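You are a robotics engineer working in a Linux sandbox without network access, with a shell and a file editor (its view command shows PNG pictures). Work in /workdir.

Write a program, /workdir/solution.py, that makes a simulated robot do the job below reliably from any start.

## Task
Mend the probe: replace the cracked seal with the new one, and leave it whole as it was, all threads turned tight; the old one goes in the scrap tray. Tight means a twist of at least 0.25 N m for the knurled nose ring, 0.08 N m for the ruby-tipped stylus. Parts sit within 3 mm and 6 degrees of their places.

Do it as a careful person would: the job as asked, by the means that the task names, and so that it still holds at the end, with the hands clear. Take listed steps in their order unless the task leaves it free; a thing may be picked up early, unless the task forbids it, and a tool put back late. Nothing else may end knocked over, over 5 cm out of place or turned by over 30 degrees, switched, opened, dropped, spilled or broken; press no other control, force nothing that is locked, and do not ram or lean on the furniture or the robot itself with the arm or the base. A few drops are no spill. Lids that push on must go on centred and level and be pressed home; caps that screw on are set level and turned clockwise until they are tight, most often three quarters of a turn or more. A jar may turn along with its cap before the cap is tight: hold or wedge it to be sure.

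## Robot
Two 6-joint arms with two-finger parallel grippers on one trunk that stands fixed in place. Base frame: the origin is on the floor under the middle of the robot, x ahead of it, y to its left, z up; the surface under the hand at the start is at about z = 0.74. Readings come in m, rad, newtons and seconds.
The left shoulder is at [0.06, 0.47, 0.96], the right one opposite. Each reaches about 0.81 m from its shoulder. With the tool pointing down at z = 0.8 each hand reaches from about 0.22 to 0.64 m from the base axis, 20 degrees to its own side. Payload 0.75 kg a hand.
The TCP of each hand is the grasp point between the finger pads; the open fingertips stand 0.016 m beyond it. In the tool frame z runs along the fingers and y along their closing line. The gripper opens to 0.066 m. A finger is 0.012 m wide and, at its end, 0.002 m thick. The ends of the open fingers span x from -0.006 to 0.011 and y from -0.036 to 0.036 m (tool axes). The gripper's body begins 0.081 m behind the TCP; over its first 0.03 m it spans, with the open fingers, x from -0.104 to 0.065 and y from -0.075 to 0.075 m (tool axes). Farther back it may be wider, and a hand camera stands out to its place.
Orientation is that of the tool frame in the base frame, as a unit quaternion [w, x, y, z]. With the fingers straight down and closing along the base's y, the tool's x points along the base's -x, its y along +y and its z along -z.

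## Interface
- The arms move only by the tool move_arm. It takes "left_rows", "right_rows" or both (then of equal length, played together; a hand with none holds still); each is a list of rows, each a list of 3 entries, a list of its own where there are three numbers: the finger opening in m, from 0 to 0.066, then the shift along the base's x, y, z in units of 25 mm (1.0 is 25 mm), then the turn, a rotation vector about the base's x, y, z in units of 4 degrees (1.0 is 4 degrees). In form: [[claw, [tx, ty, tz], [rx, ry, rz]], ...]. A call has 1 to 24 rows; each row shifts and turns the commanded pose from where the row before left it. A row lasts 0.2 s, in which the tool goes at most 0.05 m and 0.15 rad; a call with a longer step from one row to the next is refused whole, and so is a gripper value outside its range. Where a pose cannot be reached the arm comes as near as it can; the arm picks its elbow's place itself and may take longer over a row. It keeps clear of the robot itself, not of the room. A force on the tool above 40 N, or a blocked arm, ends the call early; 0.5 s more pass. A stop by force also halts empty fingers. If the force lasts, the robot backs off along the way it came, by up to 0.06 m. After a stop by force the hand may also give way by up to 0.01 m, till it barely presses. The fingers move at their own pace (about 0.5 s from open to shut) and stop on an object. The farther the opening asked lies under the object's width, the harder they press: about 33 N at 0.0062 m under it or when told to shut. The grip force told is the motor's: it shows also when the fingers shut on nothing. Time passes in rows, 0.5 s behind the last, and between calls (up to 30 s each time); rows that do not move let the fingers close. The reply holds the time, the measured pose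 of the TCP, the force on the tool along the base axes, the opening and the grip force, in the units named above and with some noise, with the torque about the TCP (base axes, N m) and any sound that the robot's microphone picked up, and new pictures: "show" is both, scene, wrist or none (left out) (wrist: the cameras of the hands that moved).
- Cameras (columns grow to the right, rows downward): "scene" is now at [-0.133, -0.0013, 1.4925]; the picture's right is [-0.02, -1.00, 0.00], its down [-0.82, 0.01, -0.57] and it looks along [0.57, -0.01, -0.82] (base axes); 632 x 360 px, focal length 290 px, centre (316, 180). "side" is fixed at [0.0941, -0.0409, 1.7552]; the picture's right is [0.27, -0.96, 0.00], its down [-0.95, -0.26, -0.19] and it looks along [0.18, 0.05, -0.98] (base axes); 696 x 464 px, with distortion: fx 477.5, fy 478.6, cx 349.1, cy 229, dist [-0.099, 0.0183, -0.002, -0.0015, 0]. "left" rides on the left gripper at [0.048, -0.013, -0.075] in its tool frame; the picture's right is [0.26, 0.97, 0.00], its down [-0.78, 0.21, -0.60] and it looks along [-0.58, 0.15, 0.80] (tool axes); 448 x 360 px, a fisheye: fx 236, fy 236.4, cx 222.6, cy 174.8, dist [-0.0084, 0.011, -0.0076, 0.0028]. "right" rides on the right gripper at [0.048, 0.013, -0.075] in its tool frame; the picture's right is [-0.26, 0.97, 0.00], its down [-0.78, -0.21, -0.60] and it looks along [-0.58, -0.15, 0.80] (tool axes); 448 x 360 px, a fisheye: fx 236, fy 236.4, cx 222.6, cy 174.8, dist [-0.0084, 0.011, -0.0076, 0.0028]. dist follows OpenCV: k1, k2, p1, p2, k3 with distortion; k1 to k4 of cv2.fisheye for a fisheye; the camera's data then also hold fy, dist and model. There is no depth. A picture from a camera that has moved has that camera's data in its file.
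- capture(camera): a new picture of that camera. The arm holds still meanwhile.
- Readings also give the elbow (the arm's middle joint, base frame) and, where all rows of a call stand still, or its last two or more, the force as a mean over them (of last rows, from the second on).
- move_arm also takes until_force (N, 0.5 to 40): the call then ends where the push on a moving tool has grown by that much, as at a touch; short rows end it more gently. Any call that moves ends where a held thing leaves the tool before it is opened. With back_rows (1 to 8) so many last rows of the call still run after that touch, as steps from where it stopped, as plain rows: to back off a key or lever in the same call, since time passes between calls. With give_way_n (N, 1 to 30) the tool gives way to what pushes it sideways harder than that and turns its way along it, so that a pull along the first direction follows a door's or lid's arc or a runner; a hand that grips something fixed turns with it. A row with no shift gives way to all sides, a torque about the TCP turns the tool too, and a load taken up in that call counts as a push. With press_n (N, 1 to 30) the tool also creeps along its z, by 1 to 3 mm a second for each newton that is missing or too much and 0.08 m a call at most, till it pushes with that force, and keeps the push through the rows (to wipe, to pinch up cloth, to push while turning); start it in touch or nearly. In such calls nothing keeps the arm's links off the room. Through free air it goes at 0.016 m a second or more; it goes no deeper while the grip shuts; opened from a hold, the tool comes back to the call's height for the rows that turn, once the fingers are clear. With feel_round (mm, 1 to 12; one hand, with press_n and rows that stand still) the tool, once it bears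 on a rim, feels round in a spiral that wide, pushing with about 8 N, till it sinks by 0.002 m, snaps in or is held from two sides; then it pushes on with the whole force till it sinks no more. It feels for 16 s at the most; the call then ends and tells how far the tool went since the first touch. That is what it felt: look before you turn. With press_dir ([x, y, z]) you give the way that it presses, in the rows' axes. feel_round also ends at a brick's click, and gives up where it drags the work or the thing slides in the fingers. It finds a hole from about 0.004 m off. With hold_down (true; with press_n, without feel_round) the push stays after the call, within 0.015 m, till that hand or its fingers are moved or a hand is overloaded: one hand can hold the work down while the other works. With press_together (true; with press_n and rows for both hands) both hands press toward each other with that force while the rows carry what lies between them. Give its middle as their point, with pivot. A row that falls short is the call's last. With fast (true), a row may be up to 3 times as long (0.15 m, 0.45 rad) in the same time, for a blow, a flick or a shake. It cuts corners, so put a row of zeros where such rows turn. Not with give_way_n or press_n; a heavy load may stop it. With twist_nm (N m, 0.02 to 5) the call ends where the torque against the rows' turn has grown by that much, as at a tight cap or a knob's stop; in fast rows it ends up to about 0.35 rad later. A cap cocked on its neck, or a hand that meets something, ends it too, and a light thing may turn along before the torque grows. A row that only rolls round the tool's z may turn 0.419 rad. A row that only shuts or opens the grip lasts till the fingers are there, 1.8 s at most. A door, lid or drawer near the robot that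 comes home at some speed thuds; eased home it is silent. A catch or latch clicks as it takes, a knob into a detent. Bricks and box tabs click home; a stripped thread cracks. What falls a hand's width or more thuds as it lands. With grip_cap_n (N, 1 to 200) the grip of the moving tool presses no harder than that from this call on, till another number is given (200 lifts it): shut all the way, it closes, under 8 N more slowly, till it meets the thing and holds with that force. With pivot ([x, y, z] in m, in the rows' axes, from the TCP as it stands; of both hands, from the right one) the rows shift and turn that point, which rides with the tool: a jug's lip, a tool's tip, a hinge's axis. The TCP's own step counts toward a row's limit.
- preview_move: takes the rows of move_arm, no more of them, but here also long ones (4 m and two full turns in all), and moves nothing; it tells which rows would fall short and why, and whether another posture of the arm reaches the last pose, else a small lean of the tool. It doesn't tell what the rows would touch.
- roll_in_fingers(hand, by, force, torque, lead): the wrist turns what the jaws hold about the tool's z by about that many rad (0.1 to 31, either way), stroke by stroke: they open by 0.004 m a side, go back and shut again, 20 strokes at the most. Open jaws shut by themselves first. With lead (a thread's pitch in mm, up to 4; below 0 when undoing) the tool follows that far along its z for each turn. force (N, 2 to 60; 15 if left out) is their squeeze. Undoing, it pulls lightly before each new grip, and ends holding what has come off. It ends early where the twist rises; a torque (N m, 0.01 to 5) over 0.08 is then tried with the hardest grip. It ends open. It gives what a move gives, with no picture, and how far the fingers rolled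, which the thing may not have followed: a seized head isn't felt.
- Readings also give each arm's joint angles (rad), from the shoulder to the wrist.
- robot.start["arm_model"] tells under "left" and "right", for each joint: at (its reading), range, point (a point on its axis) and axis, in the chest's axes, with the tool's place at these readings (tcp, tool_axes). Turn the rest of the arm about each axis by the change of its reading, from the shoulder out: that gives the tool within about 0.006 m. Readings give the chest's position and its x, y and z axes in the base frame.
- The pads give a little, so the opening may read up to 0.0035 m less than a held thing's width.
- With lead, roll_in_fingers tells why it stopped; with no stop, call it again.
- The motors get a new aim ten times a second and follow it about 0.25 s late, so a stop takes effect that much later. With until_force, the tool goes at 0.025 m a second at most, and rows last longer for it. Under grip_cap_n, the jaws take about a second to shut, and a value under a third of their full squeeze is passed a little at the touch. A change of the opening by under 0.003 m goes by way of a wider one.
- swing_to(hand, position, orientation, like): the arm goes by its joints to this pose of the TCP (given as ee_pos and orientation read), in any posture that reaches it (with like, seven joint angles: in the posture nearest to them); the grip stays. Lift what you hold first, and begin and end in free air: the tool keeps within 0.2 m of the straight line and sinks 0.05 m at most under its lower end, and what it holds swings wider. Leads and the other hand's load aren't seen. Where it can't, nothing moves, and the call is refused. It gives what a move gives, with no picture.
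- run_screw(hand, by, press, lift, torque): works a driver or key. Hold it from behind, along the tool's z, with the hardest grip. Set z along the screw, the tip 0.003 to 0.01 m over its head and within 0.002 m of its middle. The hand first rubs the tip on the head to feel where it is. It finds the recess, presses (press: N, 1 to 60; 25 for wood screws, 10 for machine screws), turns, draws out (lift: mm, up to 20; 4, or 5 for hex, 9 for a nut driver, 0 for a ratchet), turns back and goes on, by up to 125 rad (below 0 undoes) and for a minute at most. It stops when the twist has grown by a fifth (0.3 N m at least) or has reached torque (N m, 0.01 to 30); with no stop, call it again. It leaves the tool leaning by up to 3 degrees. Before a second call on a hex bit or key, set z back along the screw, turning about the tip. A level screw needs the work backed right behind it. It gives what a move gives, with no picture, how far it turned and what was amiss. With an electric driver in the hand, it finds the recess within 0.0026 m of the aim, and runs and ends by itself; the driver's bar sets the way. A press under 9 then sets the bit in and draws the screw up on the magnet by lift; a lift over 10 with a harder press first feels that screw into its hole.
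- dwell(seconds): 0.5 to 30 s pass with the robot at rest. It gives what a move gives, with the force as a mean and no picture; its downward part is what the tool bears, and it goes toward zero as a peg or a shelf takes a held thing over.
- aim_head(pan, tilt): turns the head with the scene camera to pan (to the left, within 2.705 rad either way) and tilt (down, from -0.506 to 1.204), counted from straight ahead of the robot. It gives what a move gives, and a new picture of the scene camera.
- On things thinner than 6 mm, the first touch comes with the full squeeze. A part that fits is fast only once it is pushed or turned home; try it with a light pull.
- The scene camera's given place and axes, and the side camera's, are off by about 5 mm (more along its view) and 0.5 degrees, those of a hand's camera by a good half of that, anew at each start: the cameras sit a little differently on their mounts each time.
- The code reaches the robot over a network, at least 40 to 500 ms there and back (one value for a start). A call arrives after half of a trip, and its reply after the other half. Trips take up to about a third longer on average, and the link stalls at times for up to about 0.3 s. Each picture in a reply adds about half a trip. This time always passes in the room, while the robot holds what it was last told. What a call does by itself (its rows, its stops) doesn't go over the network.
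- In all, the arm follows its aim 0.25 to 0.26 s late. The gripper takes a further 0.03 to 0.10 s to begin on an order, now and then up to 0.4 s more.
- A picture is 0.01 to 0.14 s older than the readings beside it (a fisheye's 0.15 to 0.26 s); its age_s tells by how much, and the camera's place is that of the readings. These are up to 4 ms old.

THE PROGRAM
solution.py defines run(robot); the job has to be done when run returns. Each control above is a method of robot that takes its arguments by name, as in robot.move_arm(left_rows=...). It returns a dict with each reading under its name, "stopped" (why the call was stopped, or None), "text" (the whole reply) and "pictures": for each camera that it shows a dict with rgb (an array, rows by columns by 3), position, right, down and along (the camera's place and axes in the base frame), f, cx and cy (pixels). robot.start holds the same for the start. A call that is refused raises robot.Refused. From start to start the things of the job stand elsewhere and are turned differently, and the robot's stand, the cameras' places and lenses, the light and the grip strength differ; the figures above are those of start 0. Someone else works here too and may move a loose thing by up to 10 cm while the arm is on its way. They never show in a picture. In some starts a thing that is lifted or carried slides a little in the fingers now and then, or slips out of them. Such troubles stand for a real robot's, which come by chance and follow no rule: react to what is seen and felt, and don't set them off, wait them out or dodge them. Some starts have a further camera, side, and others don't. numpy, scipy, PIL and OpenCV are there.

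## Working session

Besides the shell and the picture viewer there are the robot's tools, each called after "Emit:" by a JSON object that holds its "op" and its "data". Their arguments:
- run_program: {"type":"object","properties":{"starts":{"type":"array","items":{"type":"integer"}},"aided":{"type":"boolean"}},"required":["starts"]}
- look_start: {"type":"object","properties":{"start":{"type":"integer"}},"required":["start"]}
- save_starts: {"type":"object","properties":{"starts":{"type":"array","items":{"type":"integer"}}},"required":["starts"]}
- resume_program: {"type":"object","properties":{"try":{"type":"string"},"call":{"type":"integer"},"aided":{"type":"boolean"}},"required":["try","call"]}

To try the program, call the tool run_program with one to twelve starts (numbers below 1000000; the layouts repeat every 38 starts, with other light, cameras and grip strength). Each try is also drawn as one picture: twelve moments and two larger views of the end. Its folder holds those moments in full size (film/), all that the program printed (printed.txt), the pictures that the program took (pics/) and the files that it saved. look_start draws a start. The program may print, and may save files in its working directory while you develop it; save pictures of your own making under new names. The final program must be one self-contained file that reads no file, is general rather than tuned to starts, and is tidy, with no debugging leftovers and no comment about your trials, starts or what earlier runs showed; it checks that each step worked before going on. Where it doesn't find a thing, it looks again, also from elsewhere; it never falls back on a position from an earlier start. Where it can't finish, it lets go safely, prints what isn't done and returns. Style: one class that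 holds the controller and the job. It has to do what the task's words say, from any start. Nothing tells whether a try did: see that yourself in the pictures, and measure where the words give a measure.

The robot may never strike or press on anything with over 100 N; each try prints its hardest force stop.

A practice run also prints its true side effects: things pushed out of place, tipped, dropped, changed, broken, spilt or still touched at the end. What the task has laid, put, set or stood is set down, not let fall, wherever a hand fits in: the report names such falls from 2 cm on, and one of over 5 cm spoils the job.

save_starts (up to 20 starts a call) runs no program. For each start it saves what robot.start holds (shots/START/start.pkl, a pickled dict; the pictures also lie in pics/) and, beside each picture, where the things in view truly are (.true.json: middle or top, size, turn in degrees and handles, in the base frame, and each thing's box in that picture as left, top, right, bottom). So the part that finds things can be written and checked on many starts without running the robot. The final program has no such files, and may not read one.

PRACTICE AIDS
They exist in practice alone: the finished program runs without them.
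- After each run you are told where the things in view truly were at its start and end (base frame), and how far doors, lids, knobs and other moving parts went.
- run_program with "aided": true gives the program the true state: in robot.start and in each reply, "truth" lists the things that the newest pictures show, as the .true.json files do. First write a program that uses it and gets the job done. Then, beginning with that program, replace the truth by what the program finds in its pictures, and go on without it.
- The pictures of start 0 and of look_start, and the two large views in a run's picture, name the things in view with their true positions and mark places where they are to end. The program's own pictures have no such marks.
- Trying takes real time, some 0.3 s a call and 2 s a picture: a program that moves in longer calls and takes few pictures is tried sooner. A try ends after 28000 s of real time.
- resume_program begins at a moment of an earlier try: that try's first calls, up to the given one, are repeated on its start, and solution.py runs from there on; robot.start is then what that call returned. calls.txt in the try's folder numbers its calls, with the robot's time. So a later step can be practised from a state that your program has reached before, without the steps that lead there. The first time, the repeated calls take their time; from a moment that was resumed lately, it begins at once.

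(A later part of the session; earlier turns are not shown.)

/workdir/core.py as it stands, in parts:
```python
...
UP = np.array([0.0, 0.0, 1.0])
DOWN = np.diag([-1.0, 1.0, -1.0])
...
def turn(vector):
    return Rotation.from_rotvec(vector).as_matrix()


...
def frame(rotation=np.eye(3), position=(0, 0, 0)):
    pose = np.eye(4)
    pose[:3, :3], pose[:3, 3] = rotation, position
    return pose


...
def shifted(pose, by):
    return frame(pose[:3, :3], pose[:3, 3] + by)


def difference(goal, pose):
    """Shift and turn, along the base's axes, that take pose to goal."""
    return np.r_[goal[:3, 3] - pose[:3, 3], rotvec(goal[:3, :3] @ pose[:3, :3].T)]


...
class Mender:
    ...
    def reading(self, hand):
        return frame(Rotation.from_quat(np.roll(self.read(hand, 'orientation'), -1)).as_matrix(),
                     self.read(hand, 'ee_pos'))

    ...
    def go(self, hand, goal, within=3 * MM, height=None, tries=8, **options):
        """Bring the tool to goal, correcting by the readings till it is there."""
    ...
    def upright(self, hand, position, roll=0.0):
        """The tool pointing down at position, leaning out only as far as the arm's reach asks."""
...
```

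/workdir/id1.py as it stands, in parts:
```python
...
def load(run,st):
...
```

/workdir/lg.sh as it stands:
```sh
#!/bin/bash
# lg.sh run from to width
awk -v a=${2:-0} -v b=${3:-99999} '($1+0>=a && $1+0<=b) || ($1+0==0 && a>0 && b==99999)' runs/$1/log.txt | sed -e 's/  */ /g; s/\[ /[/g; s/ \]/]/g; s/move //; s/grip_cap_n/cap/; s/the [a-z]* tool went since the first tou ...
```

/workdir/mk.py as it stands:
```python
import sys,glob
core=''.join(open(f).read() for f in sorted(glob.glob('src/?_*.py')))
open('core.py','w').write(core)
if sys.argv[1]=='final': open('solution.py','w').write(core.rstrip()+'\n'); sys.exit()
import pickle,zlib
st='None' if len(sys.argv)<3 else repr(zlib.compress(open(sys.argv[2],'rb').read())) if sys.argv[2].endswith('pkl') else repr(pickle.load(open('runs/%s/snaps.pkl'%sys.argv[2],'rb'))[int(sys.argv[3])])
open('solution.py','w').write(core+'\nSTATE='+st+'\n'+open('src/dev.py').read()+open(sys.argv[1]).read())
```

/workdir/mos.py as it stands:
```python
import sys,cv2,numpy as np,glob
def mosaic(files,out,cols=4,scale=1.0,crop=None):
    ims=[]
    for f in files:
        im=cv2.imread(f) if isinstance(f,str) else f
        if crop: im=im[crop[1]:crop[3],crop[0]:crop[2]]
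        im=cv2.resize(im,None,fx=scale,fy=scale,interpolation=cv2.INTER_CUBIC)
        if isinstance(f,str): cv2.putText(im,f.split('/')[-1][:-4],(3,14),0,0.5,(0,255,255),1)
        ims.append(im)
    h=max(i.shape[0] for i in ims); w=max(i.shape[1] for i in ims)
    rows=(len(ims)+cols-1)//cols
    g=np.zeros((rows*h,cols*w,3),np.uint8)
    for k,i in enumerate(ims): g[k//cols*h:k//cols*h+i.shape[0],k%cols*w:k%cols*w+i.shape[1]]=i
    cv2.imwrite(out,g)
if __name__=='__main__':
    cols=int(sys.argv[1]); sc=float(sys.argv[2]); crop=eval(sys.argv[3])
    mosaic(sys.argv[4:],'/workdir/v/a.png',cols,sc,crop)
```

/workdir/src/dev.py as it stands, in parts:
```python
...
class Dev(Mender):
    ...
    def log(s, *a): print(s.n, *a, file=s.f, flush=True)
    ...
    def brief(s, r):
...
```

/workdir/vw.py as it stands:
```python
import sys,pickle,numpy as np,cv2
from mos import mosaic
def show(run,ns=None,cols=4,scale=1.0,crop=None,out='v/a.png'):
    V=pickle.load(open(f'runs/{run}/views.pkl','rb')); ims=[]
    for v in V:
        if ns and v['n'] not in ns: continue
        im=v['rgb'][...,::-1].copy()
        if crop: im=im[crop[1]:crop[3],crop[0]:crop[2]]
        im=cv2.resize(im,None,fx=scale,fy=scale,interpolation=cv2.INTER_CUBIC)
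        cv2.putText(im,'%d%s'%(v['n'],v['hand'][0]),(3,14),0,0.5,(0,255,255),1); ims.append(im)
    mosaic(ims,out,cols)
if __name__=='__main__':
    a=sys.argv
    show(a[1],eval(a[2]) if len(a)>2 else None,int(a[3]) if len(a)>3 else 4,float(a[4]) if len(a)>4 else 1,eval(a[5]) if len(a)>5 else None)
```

```bash
cd /workdir; python3 -c "
import pickle,numpy as np
p,t=pickle.load(open('runs/019_start40/scene.pkl','rb'))
print({k:(v if k!='rgb' else v.shape) for k,v in p.items()})
for k,v in t.items(): print(v)
s=pickle.load(open('shots/0/start.pkl','rb'))
print(s.keys()); print(s['arm_model']['left'])
print(s['text'])
"; ls runs/019_start40 runs/019_start40/pics
```

```text
{'position': array([-1.3220e-01,  1.0000e-04,  1.4935e+00]), 'right': array([ 0.001, -1.   ,  0.   ]), 'down': array([-8.127e-01, -8.000e-04, -5.827e-01]), 'along': array([ 5.827e-01,  6.000e-04, -8.127e-01]), 'f': 294.0, 'cx': 316.0, 'cy': 180.0, 'age_s': 0.021, 'rgb': (360, 632, 3)}
{'name': 'new seal', 'centre': [0.57, 0.004, 0.745], 'size': [0.032, 0.032, 0.01], 'yaw': 36.0, 'tilt': 0, 'foot_top_z': [0.74, 0.75]}
{'name': 'knurled nose ring', 'centre': [0.46, 0.1, 0.837], 'size': [0.049, 0.048, 0.023], 'yaw': -90.0, 'tilt': 0, 'foot_top_z': [0.826, 0.849]}
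{'name': 'ruby-tipped stylus', 'centre': [0.46, 0.1, 0.876], 'size': [0.018, 0.018, 0.051], 'yaw': -90.0, 'tilt': 0, 'foot_top_z': [0.851, 0.902]}
{'name': 'scrap', 'top': [0.365, -0.046, 0.744], 'size': [0.104, 0.084], 'yaw': -54.0}
{'name': 'scrap tray', 'centre': [0.365, -0.046, 0.754], 'size': [0.11, 0.09, 0.028], 'yaw': -54.0, 'tilt': 0, 'foot_top_z': [0.74, 0.768]}
dict_keys(['stopped', 'text', 't', 'left_ee_pos', 'left_orientation', 'left_wrist_force', 'left_ft_torque', 'left_finger_gap', 'left_finger_force', 'left_joint angles', 'left_elbow', 'right_ee_pos', 'right_orientation', 'right_wrist_force', 'right_ft_torque', 'right_finger_gap', 'right_finger_force', 'right_joint angles', 'right_elbow', 'chest position', 'chest axes', 'head pan, tilt', 'pictures', 'arm_model'])
{'at': [0.87511, 0.12793, 0.0, 1.35246, 0.00105, 1.68197, 0.87005], 'range': [[-3.05433, 3.05433], [-1.81514, 1.22173], [0.0, 0.0], [0.03491, 3.10669], [-3.05433, 3.05433], [-1.8326, 2.19911], [-3.05433, 3.05433]], 'point': [[0.06, 0.47, -0.0481], [0.06, 0.47, 0.0], [0.06, 0.47, 0.0], [0.1224, 0.3953, 0.2899], [0.2501, 0.2424, 0.308], [0.3139, 0.1659, 0.317], [0.3124, 0.1675, 0.2123]], 'axis': [[0.0, 0.0, -1.0], [0.7676, 0.6409, 0.0], [0.0, 0.0, 0.0], [0.7676, 0.6409, 0.0], [-0.6383, 0.7645, -0.0902], [0.7676, 0.6409, -0.0011], [0.0141, -0.0153, 0.9998]], 'slides': [False, False, False, False, False, False, False], 'tcp': [0.3112, 0.169, 0.1173], 'tool_axes': [[-0.9999, 0.0042, 0.0134], [0.0044, 0.9999, 0.0152], [-0.0133, 0.0153, -0.9998]]}
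t: 0.0
left_ee_pos: [0.311, 0.1691, 1.0774]
left_orientation: [-0.007, 0.002, 1.0, 0.008]
left_wrist_force: [-0.1, -0.4, 0.3]
left_ft_torque: [0.01, 0.0, 0.03]
left_finger_gap: 0.066
left_finger_force: 0.0
left_joint angles: [0.874, 0.127, 0.0, 1.353, 0.002, 1.682, 0.871]
left_elbow: [0.122, 0.3951, 1.2498]
right_ee_pos: [0.3138, -0.1633, 1.1042]
right_orientation: [-0.006, -0.003, 1.0, -0.007]
right_wrist_force: [-0.3, 0.1, 0.2]
right_ft_torque: [-0.02, 0.01, 0.04]
right_finger_gap: 0.066
right_finger_force: 0.1
right_joint angles: [0.88, 0.162, 0.0, 1.215, 0.002, 1.784, 0.874]
right_elbow: [0.1282, -0.387, 1.2459]
chest position: [0.0001, -0.0001, 0.9601]
chest axes: [[1.0, 0.0, 0.0], [0.0, 1.0, 0.0], [0.0, 0.0, 1.0]]
head pan, tilt: [-0.017, 0.962]
runs/019_start40:
calls.txt
film
film.png
log.txt
pics
printed.txt
rec.pkl
scene.pkl
snaps.pkl
solution.py
views.pkl

runs/019_start40/pics:
000_left.json
000_left.png
000_right.json
000_right.png
000_scene.json
000_scene.png
000_side.json
000_side.png
004_scene.json
004_scene.png
006_left.json
006_left.png
009_left.json
009_left.png
015_right.json
015_right.png
```

```bash
cd /workdir; cat > truth.py <<'E'
import json,glob,numpy as np
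def truth(s):
    d={}
    for f in glob.glob(f'shots/{s}/pics/*.true.json'):
        j=json.load(open(f))
        for t in (j if isinstance(j,list) else j.get('things',j)):
            d.setdefault(t['name'],t)
    return d
if __name__=='__main__':
    for s in range(38):
        d=truth(s)
        f=lambda n:('%s'%np.round(d[n].get('centre',d[n].get('top'))[:2],3)+' y%d'%d[n]['yaw']) if n in d else '-'
        P=np.array(d['knurled nose ring']['centre'][:2]);S=np.array(d['new seal']['centre'][:2]) if 'new seal' in d else P*np.nan;T=np.array(d['scrap tray']['centre'][:2])
        r=lambda p:'%.2f/%.2f'%(np.linalg.norm(p-[.06,.47]),np.linalg.norm(p-[.06,-.47]))
        print(s,f('knurled nose ring'),r(P),'S',S,r(S),'T',f('scrap tray'),r(T),[k for k in d if k not in('knurled nose ring','new seal','scrap tray','scrap','ruby-tipped stylus')] if s<1 else '')
E
python3 truth.py
```

```text
0 [0.41 0.05] y-90 0.55/0.63 S [0.358 0.166] 0.43/0.70 T [ 0.261 -0.204] y-116 0.70/0.33 ['leaflet']
1 [0.41 0.05] y-90 0.55/0.63 S [0.326 0.215] 0.37/0.73 T [ 0.432 -0.242] y-66 0.80/0.44 
2 [0.46 0.1 ] y-90 0.54/0.70 S [0.57  0.004] 0.69/0.70 T [ 0.365 -0.046] y-54 0.60/0.52 
3 [0.41 0.15] y-90 0.47/0.71 S [0.363 0.284] 0.36/0.81 T [ 0.305 -0.147] y-116 0.66/0.41 
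4 [0.41 0.05] y-90 0.55/0.63 S [0.439 0.152] 0.49/0.73 T [ 0.363 -0.25 ] y-77 0.78/0.37 
5 [0.46 0.1 ] y-90 0.54/0.70 S [0.301 0.105] 0.44/0.62 T [ 0.419 -0.2  ] y-103 0.76/0.45 
6 [0.396 0.184] y-45 0.44/0.74 S [0.273 0.03 ] 0.49/0.54 T [ 0.508 -0.084] y-81 0.71/0.59 
7 [0.36 0.05] y-90 0.52/0.60 S [ 0.274 -0.04 ] 0.55/0.48 T [ 0.273 -0.219] y-127 0.72/0.33 
8 [ 0.41 -0.05] y-90 0.63/0.55 S [0.296 0.02 ] 0.51/0.54 T [ 0.328 -0.256] y-70 0.77/0.34 
9 [0.41 0.05] y-90 0.55/0.63 S [ 0.526 -0.013] 0.67/0.65 T [ 0.415 -0.167] y-101 0.73/0.47 
10 [0.46 0.1 ] y-90 0.54/0.70 S [0.567 0.007] 0.69/0.70 T [ 0.327 -0.081] y-75 0.61/0.47 
11 [0.41 0.05] y-90 0.55/0.63 S [0.276 0.091] 0.44/0.60 T [ 0.348 -0.139] y-105 0.67/0.44 
12 [ 0.46 -0.05] y-90 0.66/0.58 S [0.387 0.098] 0.50/0.66 T [ 0.304 -0.304] y-96 0.81/0.30 
13 [0.325 0.184] y-45 0.39/0.71 S [0.373 0.234] 0.39/0.77 T [ 0.494 -0.025] y-40 0.66/0.62 
14 [0.41 0.05] y-90 0.55/0.63 S [0.511 0.305] 0.48/0.90 T [ 0.348 -0.267] y-123 0.79/0.35 
15 [0.46 0.1 ] y-90 0.54/0.70 S [0.506 0.022] 0.63/0.66 T [ 0.323 -0.055] y-75 0.59/0.49 
16 [ 0.46 -0.1 ] y-90 0.70/0.54 S [0.299 0.023] 0.51/0.55 T [ 0.315 -0.261] y-88 0.77/0.33 
17 [0.361 0.219] y-45 0.39/0.75 S [0.395 0.308] 0.37/0.85 T [0.395 0.   ] y-42 0.58/0.58 
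18 [ 0.36 -0.05] y-90 0.60/0.52 S [0.337 0.151] 0.42/0.68 T [ 0.294 -0.284] y-88 0.79/0.30 
19 [0.41 0.1 ] y-90 0.51/0.67 S [0.367 0.26 ] 0.37/0.79 T [ 0.394 -0.101] y-121 0.66/0.50 
20 [0.46 0.1 ] y-90 0.54/0.70 S [0.277 0.163] 0.38/0.67 T [ 0.342 -0.127] y-79 0.66/0.44 
21 [0.41 0.05] y-90 0.55/0.63 S [ 0.447 -0.023] 0.63/0.59 T [ 0.388 -0.143] y-79 0.70/0.46 
22 [0.36 0.  ] y-90 0.56/0.56 S [0.26  0.105] 0.42/0.61 T [ 0.275 -0.133] y-107 0.64/0.40 
23 [ 0.41 -0.1 ] y-90 0.67/0.51 S [ 0.317 -0.017] 0.55/0.52 T [ 0.367 -0.237] y-116 0.77/0.39 
24 [ 0.41 -0.05] y-90 0.63/0.55 S [0.448 0.185] 0.48/0.76 T [ 0.277 -0.278] y-99 0.78/0.29 
25 [0.46 0.1 ] y-90 0.54/0.70 S [0.456 0.21 ] 0.47/0.79 T [ 0.352 -0.113] y-113 0.65/0.46 
26 [0.41 0.05] y-90 0.55/0.63 S [0.315 0.102] 0.45/0.63 T [ 0.285 -0.181] y-84 0.69/0.37 
27 [ 0.41 -0.05] y-90 0.63/0.55 S [0.229 0.119] 0.39/0.61 T [ 0.42  -0.306] y-58 0.86/0.40 
28 [0.41 0.  ] y-90 0.59/0.59 S [0.435 0.088] 0.54/0.67 T [ 0.389 -0.291] y-128 0.83/0.37 
29 [0.325 0.184] y-45 0.39/0.71 S [0.359 0.275] 0.36/0.80 T [ 0.438 -0.105] y-15 0.69/0.53 
30 [0.325 0.184] y-45 0.39/0.71 S [0.234 0.014] 0.49/0.51 T [ 0.444 -0.073] y-46 0.67/0.55 
31 [0.36 0.  ] y-90 0.56/0.56 S [0.276 0.198] 0.35/0.70 T [ 0.373 -0.158] y-53 0.70/0.44 
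32 [0.41 0.  ] y-90 0.59/0.59 S [ 0.248 -0.059] 0.56/0.45 T [ 0.296 -0.162] y-83 0.67/0.39 
33 [0.36 0.  ] y-90 0.56/0.56 S [0.288 0.223] 0.34/0.73 T [ 0.388 -0.23 ] y-112 0.77/0.41 
34 [0.46 0.1 ] y-90 0.54/0.70 S [0.332 0.096] 0.46/0.63 T [ 0.403 -0.059] y-66 0.63/0.54 
35 [ 0.41 -0.05] y-90 0.63/0.55 S [0.418 0.046] 0.55/0.63 T [ 0.408 -0.284] y-53 0.83/0.39 
36 [0.46 0.1 ] y-90 0.54/0.70 S [0.302 0.107] 0.44/0.63 T [ 0.402 -0.119] y-61 0.68/0.49 
37 [0.36 0.  ] y-90 0.56/0.56 S [0.382 0.106] 0.49/0.66 T [ 0.27 -0.25] y-100 0.75/0.30 
```

```bash
cd /workdir; python3 -c "
import pickle,glob,cv2
from mos import mosaic
ims=[]
for f in sorted(glob.glob('runs/019_*/scene.pkl'))[:6]:
    p,t=pickle.load(open(f,'rb')); ims.append(p['rgb'][...,::-1].copy())
mosaic(ims,'v/a.png',2,1.3)"
```

```text
(no output)
```

View /workdir/v/a.png

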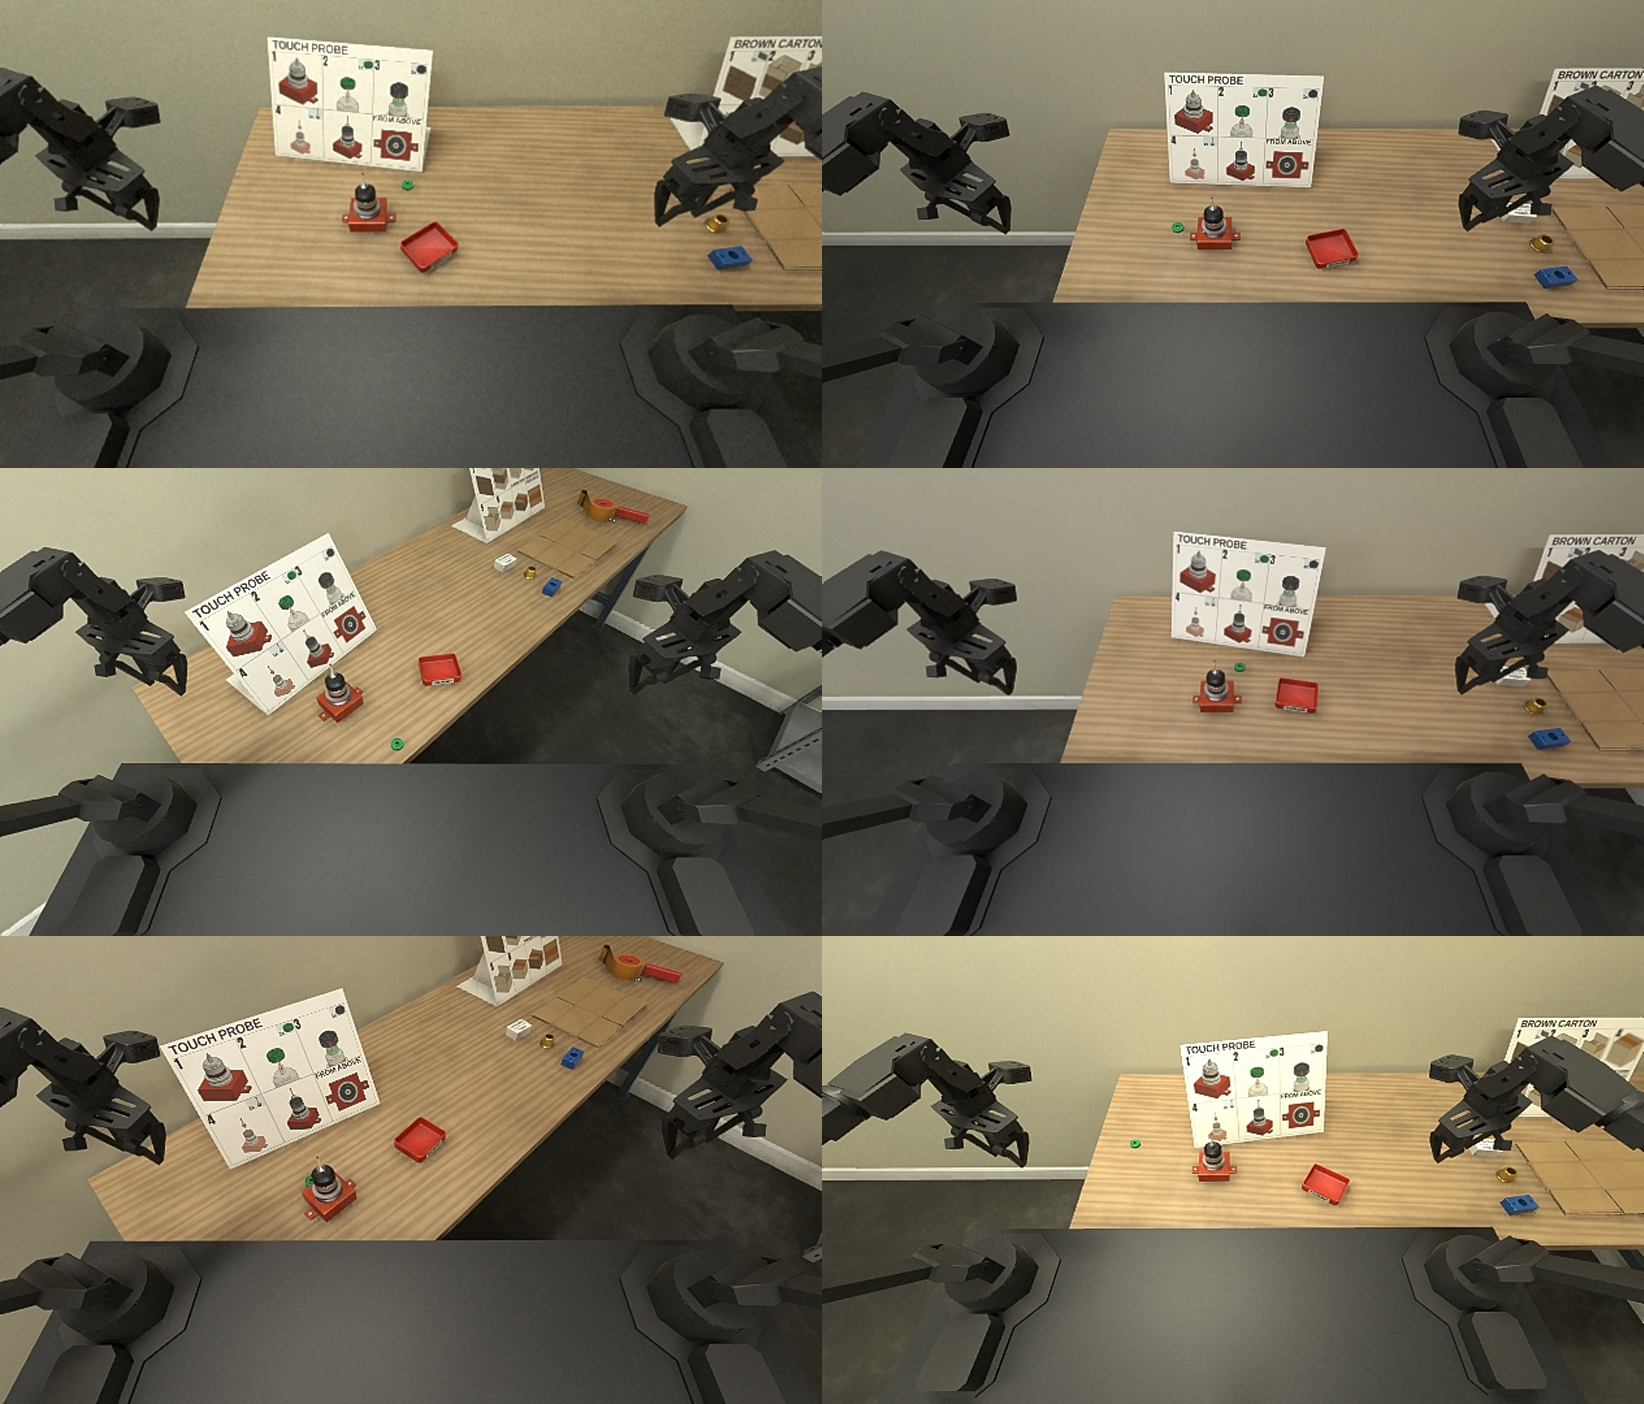

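```bash
cd /workdir; python3 -c "
import pickle
for r in ('012_start0','014_start0','015_start0','018_start0'):
    V=pickle.load(open(f'runs/{r}/views.pkl','rb')); print(r,[(v['n'],round(v['gap']*1e3),round((v['tool'][2,3]-.74)*1e3)) for v in V])
"; python3 vw.py 014_start0 None 6 0.62; ./lg.sh 018_start0 340 352 230
```

```text
012_start0 [(104, 17, 172), (106, 17, 179), (108, 17, 38), (110, 17, 25), (112, 39, 24), (114, 39, 83), (116, 66, 167), (118, 66, 157), (120, 66, 139), (123, 66, 136), (130, 66, 105), (154, 48, 108), (156, 48, 115), (158, 48, 128), (160, 48, 140), (162, 48, 152), (167, 48, 172), (169, 48, 172), (171, 48, 41), (174, 66, 18), (176, 66, 58), (178, 66, 171), (184, 66, 160), (187, 66, 139), (190, 66, 139), (193, 66, 125)]
014_start0 [(197, 50, 113), (199, 30, 114), (206, 30, 170), (209, 30, 169), (212, 30, 31), (215, 50, 19), (217, 50, 54), (219, 50, 168), (221, 50, 167), (223, 50, 126), (225, 50, 142), (227, 50, 172), (230, 50, 173), (232, 50, 55), (234, 50, 53), (238, 50, 175), (241, 50, 52), (243, 50, 52), (245, 50, 19), (247, 31, 18), (249, 31, 168), (252, 31, 170), (255, 31, 147), (268, 31, 140), (270, 31, 113), (272, 31, 113), (274, 50, 111), (277, 50, 172), (279, 50, 174), (282, 66, 167), (285, 66, 54), (287, 66, 54), (294, 66, 18), (296, 48, 18), (298, 48, 164), (301, 48, 171), (317, 48, 140)]
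015_start0 [(320, 48, 106), (327, 47, 91), (338, 66, 91), (342, 66, 165), (344, 66, 177), (347, 40, 171), (349, 40, 55), (351, 40, 53), (354, 40, 19), (356, 16, 18), (358, 16, 168), (361, 16, 180), (366, 16, 141), (368, 16, 131)]
018_start0 [(350, 66, 103), (354, 66, 175), (357, 40, 172), (359, 40, 55), (361, 40, 54), (368, 40, 18), (370, 16, 18), (372, 16, 168), (379, 16, 141)]
340 l t387 p[0.1 -0.8 102.4] tilt[-0. -0.3] q6 2.71 gap 66.0/0N F[10 -12 -2] T[0.08 -0.01 0.11] 
341 l t388 p[0.3 -0.2 102.3] tilt[0.1 -0.3] q6 2.71 gap 47.3/33N F[12 -13 1] T[0.3 0.09 -0.03] 
342 l t390 p[1.7 1.9 102.9] tilt[-0.2 -0.1] q6 1.82 gap 47.3/32N F[0 0 1] T[0.39 0.57 0.18] <knu[0 0 98] y156 t0>
343 l t391 p[2.1 0.1 103.] tilt[0.1 -0.6] q6 0.93 gap 47.3/33N F[-5 4 -4] T[0.13 0.25 0.17] <knu[0 0 98] y104 t0>
344 l t393 p[1.4 -1.5 102.9] tilt[0.2 -0.7] q6 0.04 gap 47.3/33N F[1 -3 -2] T[0. 0.05 0.46] <knu[0 0 97] y53 t0>
345 l t394 p[1.4 -1.5 102.9] tilt[0.3 -0.8] q6 0.03 gap 47.3/33N F[1 -3 -1] T[0. -0.1 0.38] <knu[0 0 97] y52 t0>
346 l t395 p[1.4 -1.6 102.9] tilt[0.2 -0.8] q6 -0.02 gap 47.3/33N F[2 -4 -2] T[0.15 -0.17 0.47] <knu[0 0 97] y50 t0>
347 l t397 p[1.3 -1.6 102.9] tilt[0.1 -0.7] q6 -0.07 gap 47.3/32N F[-2 1 -2] T[-0.12 -0.29 0.62] <knu[0 0 97] y47 t0>
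348 l t398 p[1.2 -1.6 103.] tilt[0.1 -0.8] q6 -0.12 gap 47.3/33N F[2 -3 -1] T[0.03 -0.26 0.61] <knu[0 0 97] y44 t0>
348 CHECKPOINT ring
349 l t399 p[0.7 -1.4 103.1] tilt[-0.1 -0.6] q6 -0.14 gap 66.0/0N F[6 -7 -3] T[-0.07 -0.07 0.14] 
351 l t400 p[1.3 -0.6 150.8] tilt[-0.2 -0.1] q6 -0.13 gap 66.0/0N F[1 -1 -4] T[-0.11 0.02 -0.12] 
352 l t401 p[1.3 -1.7 170.1] tilt[0.7 0.3] q6 0.02 gap 66.0/0N F[3 -3 -5] T[0.01 -0.03 -0.12] 
```

View /workdir/v/a.png

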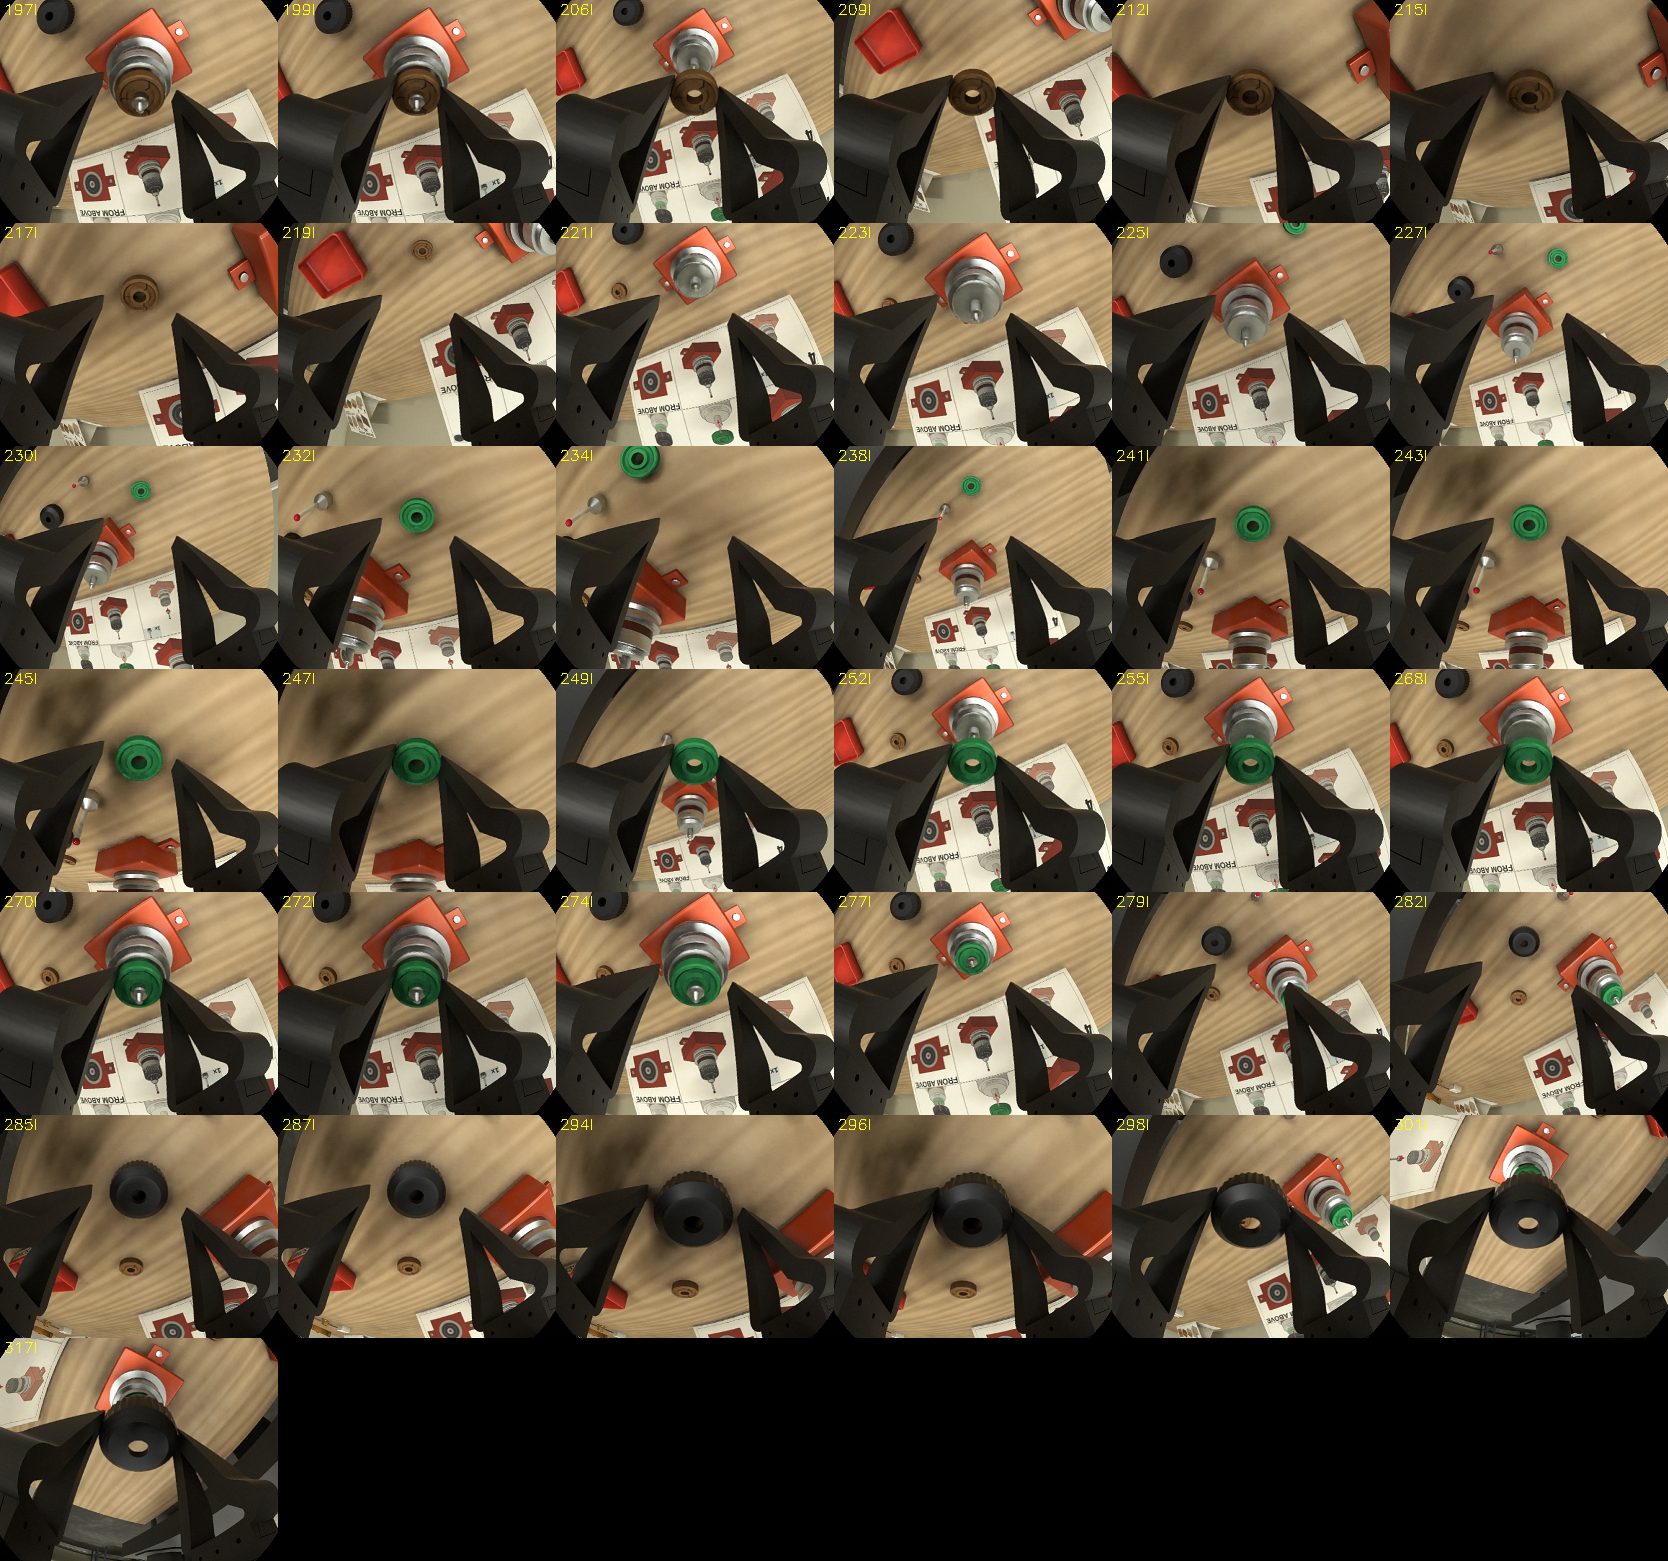

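```bash
cd /workdir; cat > e11.py <<'E'
def experiment(m):
    m.brief(m.robot.start)
    L,R=m.hands['left'],m.hands['right']
    park=lambda h: m.go(h,m.upright(h,np.array([0.22,0.50*np.sign(h.shoulder[1]),1.05])),0.02)
    park(L);park(R)
    r=m.robot.aim_head(pan=0,tilt=0.95); m.brief(r)
    pickle.dump((r['pictures']['scene'],m.known),open('scene.pkl','wb'))
    if abs(m.known['scrap tray']['centre'][0]-0.261)<0.001:
        for x in (0.26,0.24,0.22,0.20,0.18):
            for yaw in (-90,-45,0,45,90,135):
                g=frame(turn(np.radians(yaw)*UP)@DOWN,[x,0.1,0.76]); d=difference(shifted(g,[0,0,.2]),m.reading(L))
                rows=[[0.05,(d[:3]/0.025).tolist(),(np.degrees(d[3:])/4).tolist()],[0.05,[0,0,-8],[0,0,0]]]
                m.log(x,yaw,m.robot.preview_move(left_rows=rows)['text'].replace('\n',' | ')[:200])
E
python3 mk.py e11.py
```

```text
(no output)
```

Emit:
{"op": "run_program", "data": {"starts": [76,77,78,79,80,81,82,83,84,85,86,87], "aided": true}}

```text
start 76: the program ran to its end; ended at 9 s after 33 calls; force stops 0; side effects: none; picture: runs/020_start76/film.png
truly, at the start (base frame, m): new seal middle [0.358, 0.166, 0.745], turned -85.0 degrees; knurled nose ring middle [0.41, 0.05, 0.837], turned -90.0 degrees; ruby-tipped stylus middle [0.41, 0.05, 0.876], turned -90.0 degrees; scrap top [0.261, -0.204, 0.744], turned -116.0 degrees; scrap tray middle [0.261, -0.204, 0.754], turned -116.0 degrees; leaflet middle [0.623, -0.042, 0.873], turned -96.0 degrees
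truly, at the end (base frame, m): new seal middle [0.358, 0.166, 0.745], turned -85.0 degrees; knurled nose ring middle [0.41, 0.05, 0.837], turned -90.0 degrees; ruby-tipped stylus middle [0.41, 0.05, 0.876], turned -90.0 degrees; scrap top [0.261, -0.204, 0.744], turned -116.0 degrees; bearing block middle [0.28, -0.78, 0.753], turned -82.0 degrees; scrap tray middle [0.261, -0.204, 0.754], turned -116.0 degrees

start 77: the program ran to its end; ended at 8 s after 3 calls; force stops 0; side effects: none; picture: runs/020_start77/film.png
truly, at the start (base frame, m): new seal middle [0.326, 0.215, 0.745], turned -156.0 degrees; knurled nose ring middle [0.41, 0.05, 0.837], turned -90.0 degrees; ruby-tipped stylus middle [0.41, 0.05, 0.876], turned -90.0 degrees; scrap top [0.432, -0.242, 0.744], turned -66.0 degrees; leaflet middle [0.552, 0.184, 0.873], turned -89.0 degrees; scrap tray middle [0.432, -0.242, 0.754], turned -66.0 degrees
truly, at the end (base frame, m): new seal middle [0.326, 0.215, 0.745], turned -156.0 degrees; knurled nose ring middle [0.41, 0.05, 0.837], turned -90.0 degrees; ruby-tipped stylus middle [0.41, 0.05, 0.876], turned -90.0 degrees; scrap top [0.432, -0.242, 0.744], turned -66.0 degrees; bearing block middle [0.28, -0.78, 0.753], turned -82.0 degrees

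start 78: the program ran to its end; ended at 8 s after 3 calls; force stops 0; side effects: none; picture: runs/020_start78/film.png
truly, at the start (base frame, m): new seal middle [0.57, 0.004, 0.745], turned 36.0 degrees; knurled nose ring middle [0.46, 0.1, 0.837], turned -90.0 degrees; ruby-tipped stylus middle [0.46, 0.1, 0.876], turned -90.0 degrees; scrap top [0.365, -0.046, 0.744], turned -54.0 degrees; scrap tray middle [0.365, -0.046, 0.754], turned -54.0 degrees
truly, at the end (base frame, m): new seal middle [0.57, 0.004, 0.745], turned 36.0 degrees; knurled nose ring middle [0.46, 0.1, 0.837], turned -90.0 degrees; ruby-tipped stylus middle [0.46, 0.1, 0.876], turned -90.0 degrees; scrap top [0.365, -0.046, 0.744], turned -54.0 degrees; bearing block middle [0.33, -0.73, 0.753], turned -82.0 degrees; flanged bush middle [0.43, -0.75, 0.755], turned -90.0 degrees

start 79: the program ran to its end; ended at 8 s after 3 calls; force stops 0; side effects: none; picture: runs/020_start79/film.png
truly, at the start (base frame, m): new seal middle [0.363, 0.283, 0.745], turned 21.0 degrees; knurled nose ring middle [0.41, 0.15, 0.837], turned -90.0 degrees; ruby-tipped stylus middle [0.41, 0.15, 0.876], turned -90.0 degrees; scrap top [0.305, -0.147, 0.744], turned -116.0 degrees; scrap tray middle [0.305, -0.147, 0.754], turned -116.0 degrees; leaflet middle [0.666, 0.154, 0.873], turned -102.0 degrees
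truly, at the end (base frame, m): new seal middle [0.363, 0.283, 0.745], turned 21.0 degrees; knurled nose ring middle [0.41, 0.15, 0.837], turned -90.0 degrees; ruby-tipped stylus middle [0.41, 0.15, 0.876], turned -90.0 degrees; scrap top [0.305, -0.147, 0.744], turned -116.0 degrees; bearing block middle [0.28, -0.68, 0.753], turned -82.0 degrees; flanged bush middle [0.38, -0.7, 0.755], turned -90.0 degrees; spacer box middle [0.48, -0.68, 0.755], turned -96.0 degrees

start 80: the program ran to its end; ended at 8 s after 3 calls; force stops 0; side effects: none; picture: runs/020_start80/film.png
truly, at the start (base frame, m): new seal middle [0.439, 0.152, 0.745], turned -160.0 degrees; knurled nose ring middle [0.41, 0.05, 0.837], turned -90.0 degrees; ruby-tipped stylus middle [0.41, 0.05, 0.876], turned -90.0 degrees; scrap top [0.363, -0.25, 0.744], turned -77.0 degrees; scrap tray middle [0.363, -0.25, 0.754], turned -77.0 degrees
truly, at the end (base frame, m): new seal middle [0.439, 0.152, 0.745], turned -160.0 degrees; knurled nose ring middle [0.41, 0.05, 0.837], turned -90.0 degrees; ruby-tipped stylus middle [0.41, 0.05, 0.876], turned -90.0 degrees; scrap top [0.363, -0.25, 0.744], turned -77.0 degrees; bearing block middle [0.28, -0.78, 0.753], turned -82.0 degrees; scrap tray middle [0.363, -0.25, 0.754], turned -77.0 degrees

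start 81: the program ran to its end; ended at 8 s after 3 calls; force stops 0; side effects: none; picture: runs/020_start81/film.png
truly, at the start (base frame, m): new seal middle [0.301, 0.105, 0.745], turned 137.0 degrees; knurled nose ring middle [0.46, 0.1, 0.837], turned -90.0 degrees; ruby-tipped stylus middle [0.46, 0.1, 0.876], turned -90.0 degrees; scrap top [0.419, -0.2, 0.744], turned -103.0 degrees; scrap tray middle [0.419, -0.2, 0.754], turned -103.0 degrees; leaflet middle [0.635, 0.046, 0.873], turned -91.0 degrees
truly, at the end (base frame, m): new seal middle [0.301, 0.105, 0.745], turned 137.0 degrees; knurled nose ring middle [0.46, 0.1, 0.837], turned -90.0 degrees; ruby-tipped stylus middle [0.46, 0.1, 0.876], turned -90.0 degrees; scrap top [0.419, -0.2, 0.744], turned -103.0 degrees; bearing block middle [0.33, -0.73, 0.753], turned -82.0 degrees; flanged bush middle [0.43, -0.75, 0.755], turned -90.0 degrees

start 82: the program ran to its end; ended at 8 s after 3 calls; force stops 0; side effects: none; picture: runs/020_start82/film.png
truly, at the start (base frame, m): new seal middle [0.273, 0.03, 0.745], turned -141.0 degrees; knurled nose ring middle [0.396, 0.184, 0.837], turned -45.0 degrees; ruby-tipped stylus middle [0.396, 0.184, 0.876], turned -45.0 degrees; scrap top [0.508, -0.084, 0.744], turned -81.0 degrees; scrap tray middle [0.508, -0.084, 0.754], turned -81.0 degrees; leaflet middle [0.58, 0.312, 0.873], turned -39.0 degrees
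truly, at the end (base frame, m): new seal middle [0.273, 0.03, 0.745], turned -141.0 degrees; knurled nose ring middle [0.396, 0.184, 0.837], turned -45.0 degrees; ruby-tipped stylus middle [0.396, 0.184, 0.876], turned -45.0 degrees; scrap top [0.508, -0.084, 0.744], turned -81.0 degrees

start 83: the program ran to its end; ended at 8 s after 3 calls; force stops 0; side effects: none; picture: runs/020_start83/film.png
truly, at the start (base frame, m): new seal middle [0.274, -0.04, 0.745], turned 75.0 degrees; knurled nose ring middle [0.36, 0.05, 0.837], turned -90.0 degrees; ruby-tipped stylus middle [0.36, 0.05, 0.876], turned -90.0 degrees; scrap top [0.273, -0.219, 0.744], turned -127.0 degrees; scrap tray middle [0.273, -0.219, 0.754], turned -127.0 degrees; leaflet middle [0.598, -0.069, 0.873], turned -101.0 degrees
truly, at the end (base frame, m): new seal middle [0.274, -0.04, 0.745], turned 75.0 degrees; knurled nose ring middle [0.36, 0.05, 0.837], turned -90.0 degrees; ruby-tipped stylus middle [0.36, 0.05, 0.876], turned -90.0 degrees; scrap top [0.273, -0.219, 0.744], turned -127.0 degrees; bearing block middle [0.23, -0.78, 0.753], turned -82.0 degrees; scrap tray middle [0.273, -0.219, 0.754], turned -127.0 degrees; flanged bush middle [0.33, -0.8, 0.755], turned -90.0 degrees

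start 84: the program ran to its end; ended at 8 s after 3 calls; force stops 0; side effects: none; picture: runs/020_start84/film.png
truly, at the start (base frame, m): new seal middle [0.296, 0.02, 0.745], turned -169.0 degrees; knurled nose ring middle [0.41, -0.05, 0.837], turned -90.0 degrees; ruby-tipped stylus middle [0.41, -0.05, 0.876], turned -90.0 degrees; scrap top [0.327, -0.256, 0.744], turned -70.0 degrees; scrap tray middle [0.327, -0.256, 0.754], turned -70.0 degrees; leaflet middle [0.625, 0.019, 0.873], turned -82.0 degrees
truly, at the end (base frame, m): new seal middle [0.296, 0.02, 0.745], turned -169.0 degrees; knurled nose ring middle [0.41, -0.05, 0.837], turned -90.0 degrees; ruby-tipped stylus middle [0.41, -0.05, 0.876], turned -90.0 degrees; scrap top [0.327, -0.256, 0.744], turned -70.0 degrees; scrap tray middle [0.327, -0.256, 0.754], turned -70.0 degrees

start 85: the program ran to its end; ended at 8 s after 3 calls; force stops 0; side effects: none; picture: runs/020_start85/film.png
truly, at the start (base frame, m): new seal middle [0.526, -0.013, 0.745], turned -77.0 degrees; knurled nose ring middle [0.41, 0.05, 0.837], turned -90.0 degrees; ruby-tipped stylus middle [0.41, 0.05, 0.876], turned -90.0 degrees; scrap top [0.415, -0.167, 0.744], turned -101.0 degrees; scrap tray middle [0.415, -0.167, 0.754], turned -101.0 degrees
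truly, at the end (base frame, m): new seal middle [0.526, -0.013, 0.745], turned -77.0 degrees; knurled nose ring middle [0.41, 0.05, 0.837], turned -90.0 degrees; ruby-tipped stylus middle [0.41, 0.05, 0.876], turned -90.0 degrees; scrap top [0.415, -0.167, 0.744], turned -101.0 degrees; bearing block middle [0.28, -0.78, 0.753], turned -82.0 degrees

start 86: the program ran to its end; ended at 7 s after 3 calls; force stops 0; side effects: none; picture: runs/020_start86/film.png
truly, at the start (base frame, m): new seal middle [0.567, 0.007, 0.745], turned 44.0 degrees; knurled nose ring middle [0.46, 0.1, 0.837], turned -90.0 degrees; ruby-tipped stylus middle [0.46, 0.1, 0.876], turned -90.0 degrees; scrap top [0.327, -0.081, 0.744], turned -75.0 degrees; scrap tray middle [0.327, -0.081, 0.754], turned -75.0 degrees
truly, at the end (base frame, m): new seal middle [0.567, 0.007, 0.745], turned 44.0 degrees; knurled nose ring middle [0.46, 0.1, 0.837], turned -90.0 degrees; ruby-tipped stylus middle [0.46, 0.1, 0.876], turned -90.0 degrees; scrap top [0.327, -0.081, 0.744], turned -75.0 degrees; bearing block middle [0.33, -0.73, 0.753], turned -82.0 degrees; flanged bush middle [0.43, -0.75, 0.755], turned -90.0 degrees

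start 87: the program ran to its end; ended at 8 s after 3 calls; force stops 0; side effects: none; picture: runs/020_start87/film.png
truly, at the start (base frame, m): new seal middle [0.276, 0.091, 0.745], turned -69.0 degrees; knurled nose ring middle [0.41, 0.05, 0.837], turned -90.0 degrees; ruby-tipped stylus middle [0.41, 0.05, 0.876], turned -90.0 degrees; scrap top [0.348, -0.139, 0.744], turned -105.0 degrees; scrap tray middle [0.348, -0.139, 0.754], turned -105.0 degrees; leaflet middle [0.61, 0.059, 0.873], turned -75.0 degrees
truly, at the end (base frame, m): new seal middle [0.276, 0.091, 0.745], turned -69.0 degrees; knurled nose ring middle [0.41, 0.05, 0.837], turned -90.0 degrees; ruby-tipped stylus middle [0.41, 0.05, 0.876], turned -90.0 degrees; scrap top [0.348, -0.139, 0.744], turned -105.0 degrees; bearing block middle [0.28, -0.78, 0.753], turned -82.0 degrees
```

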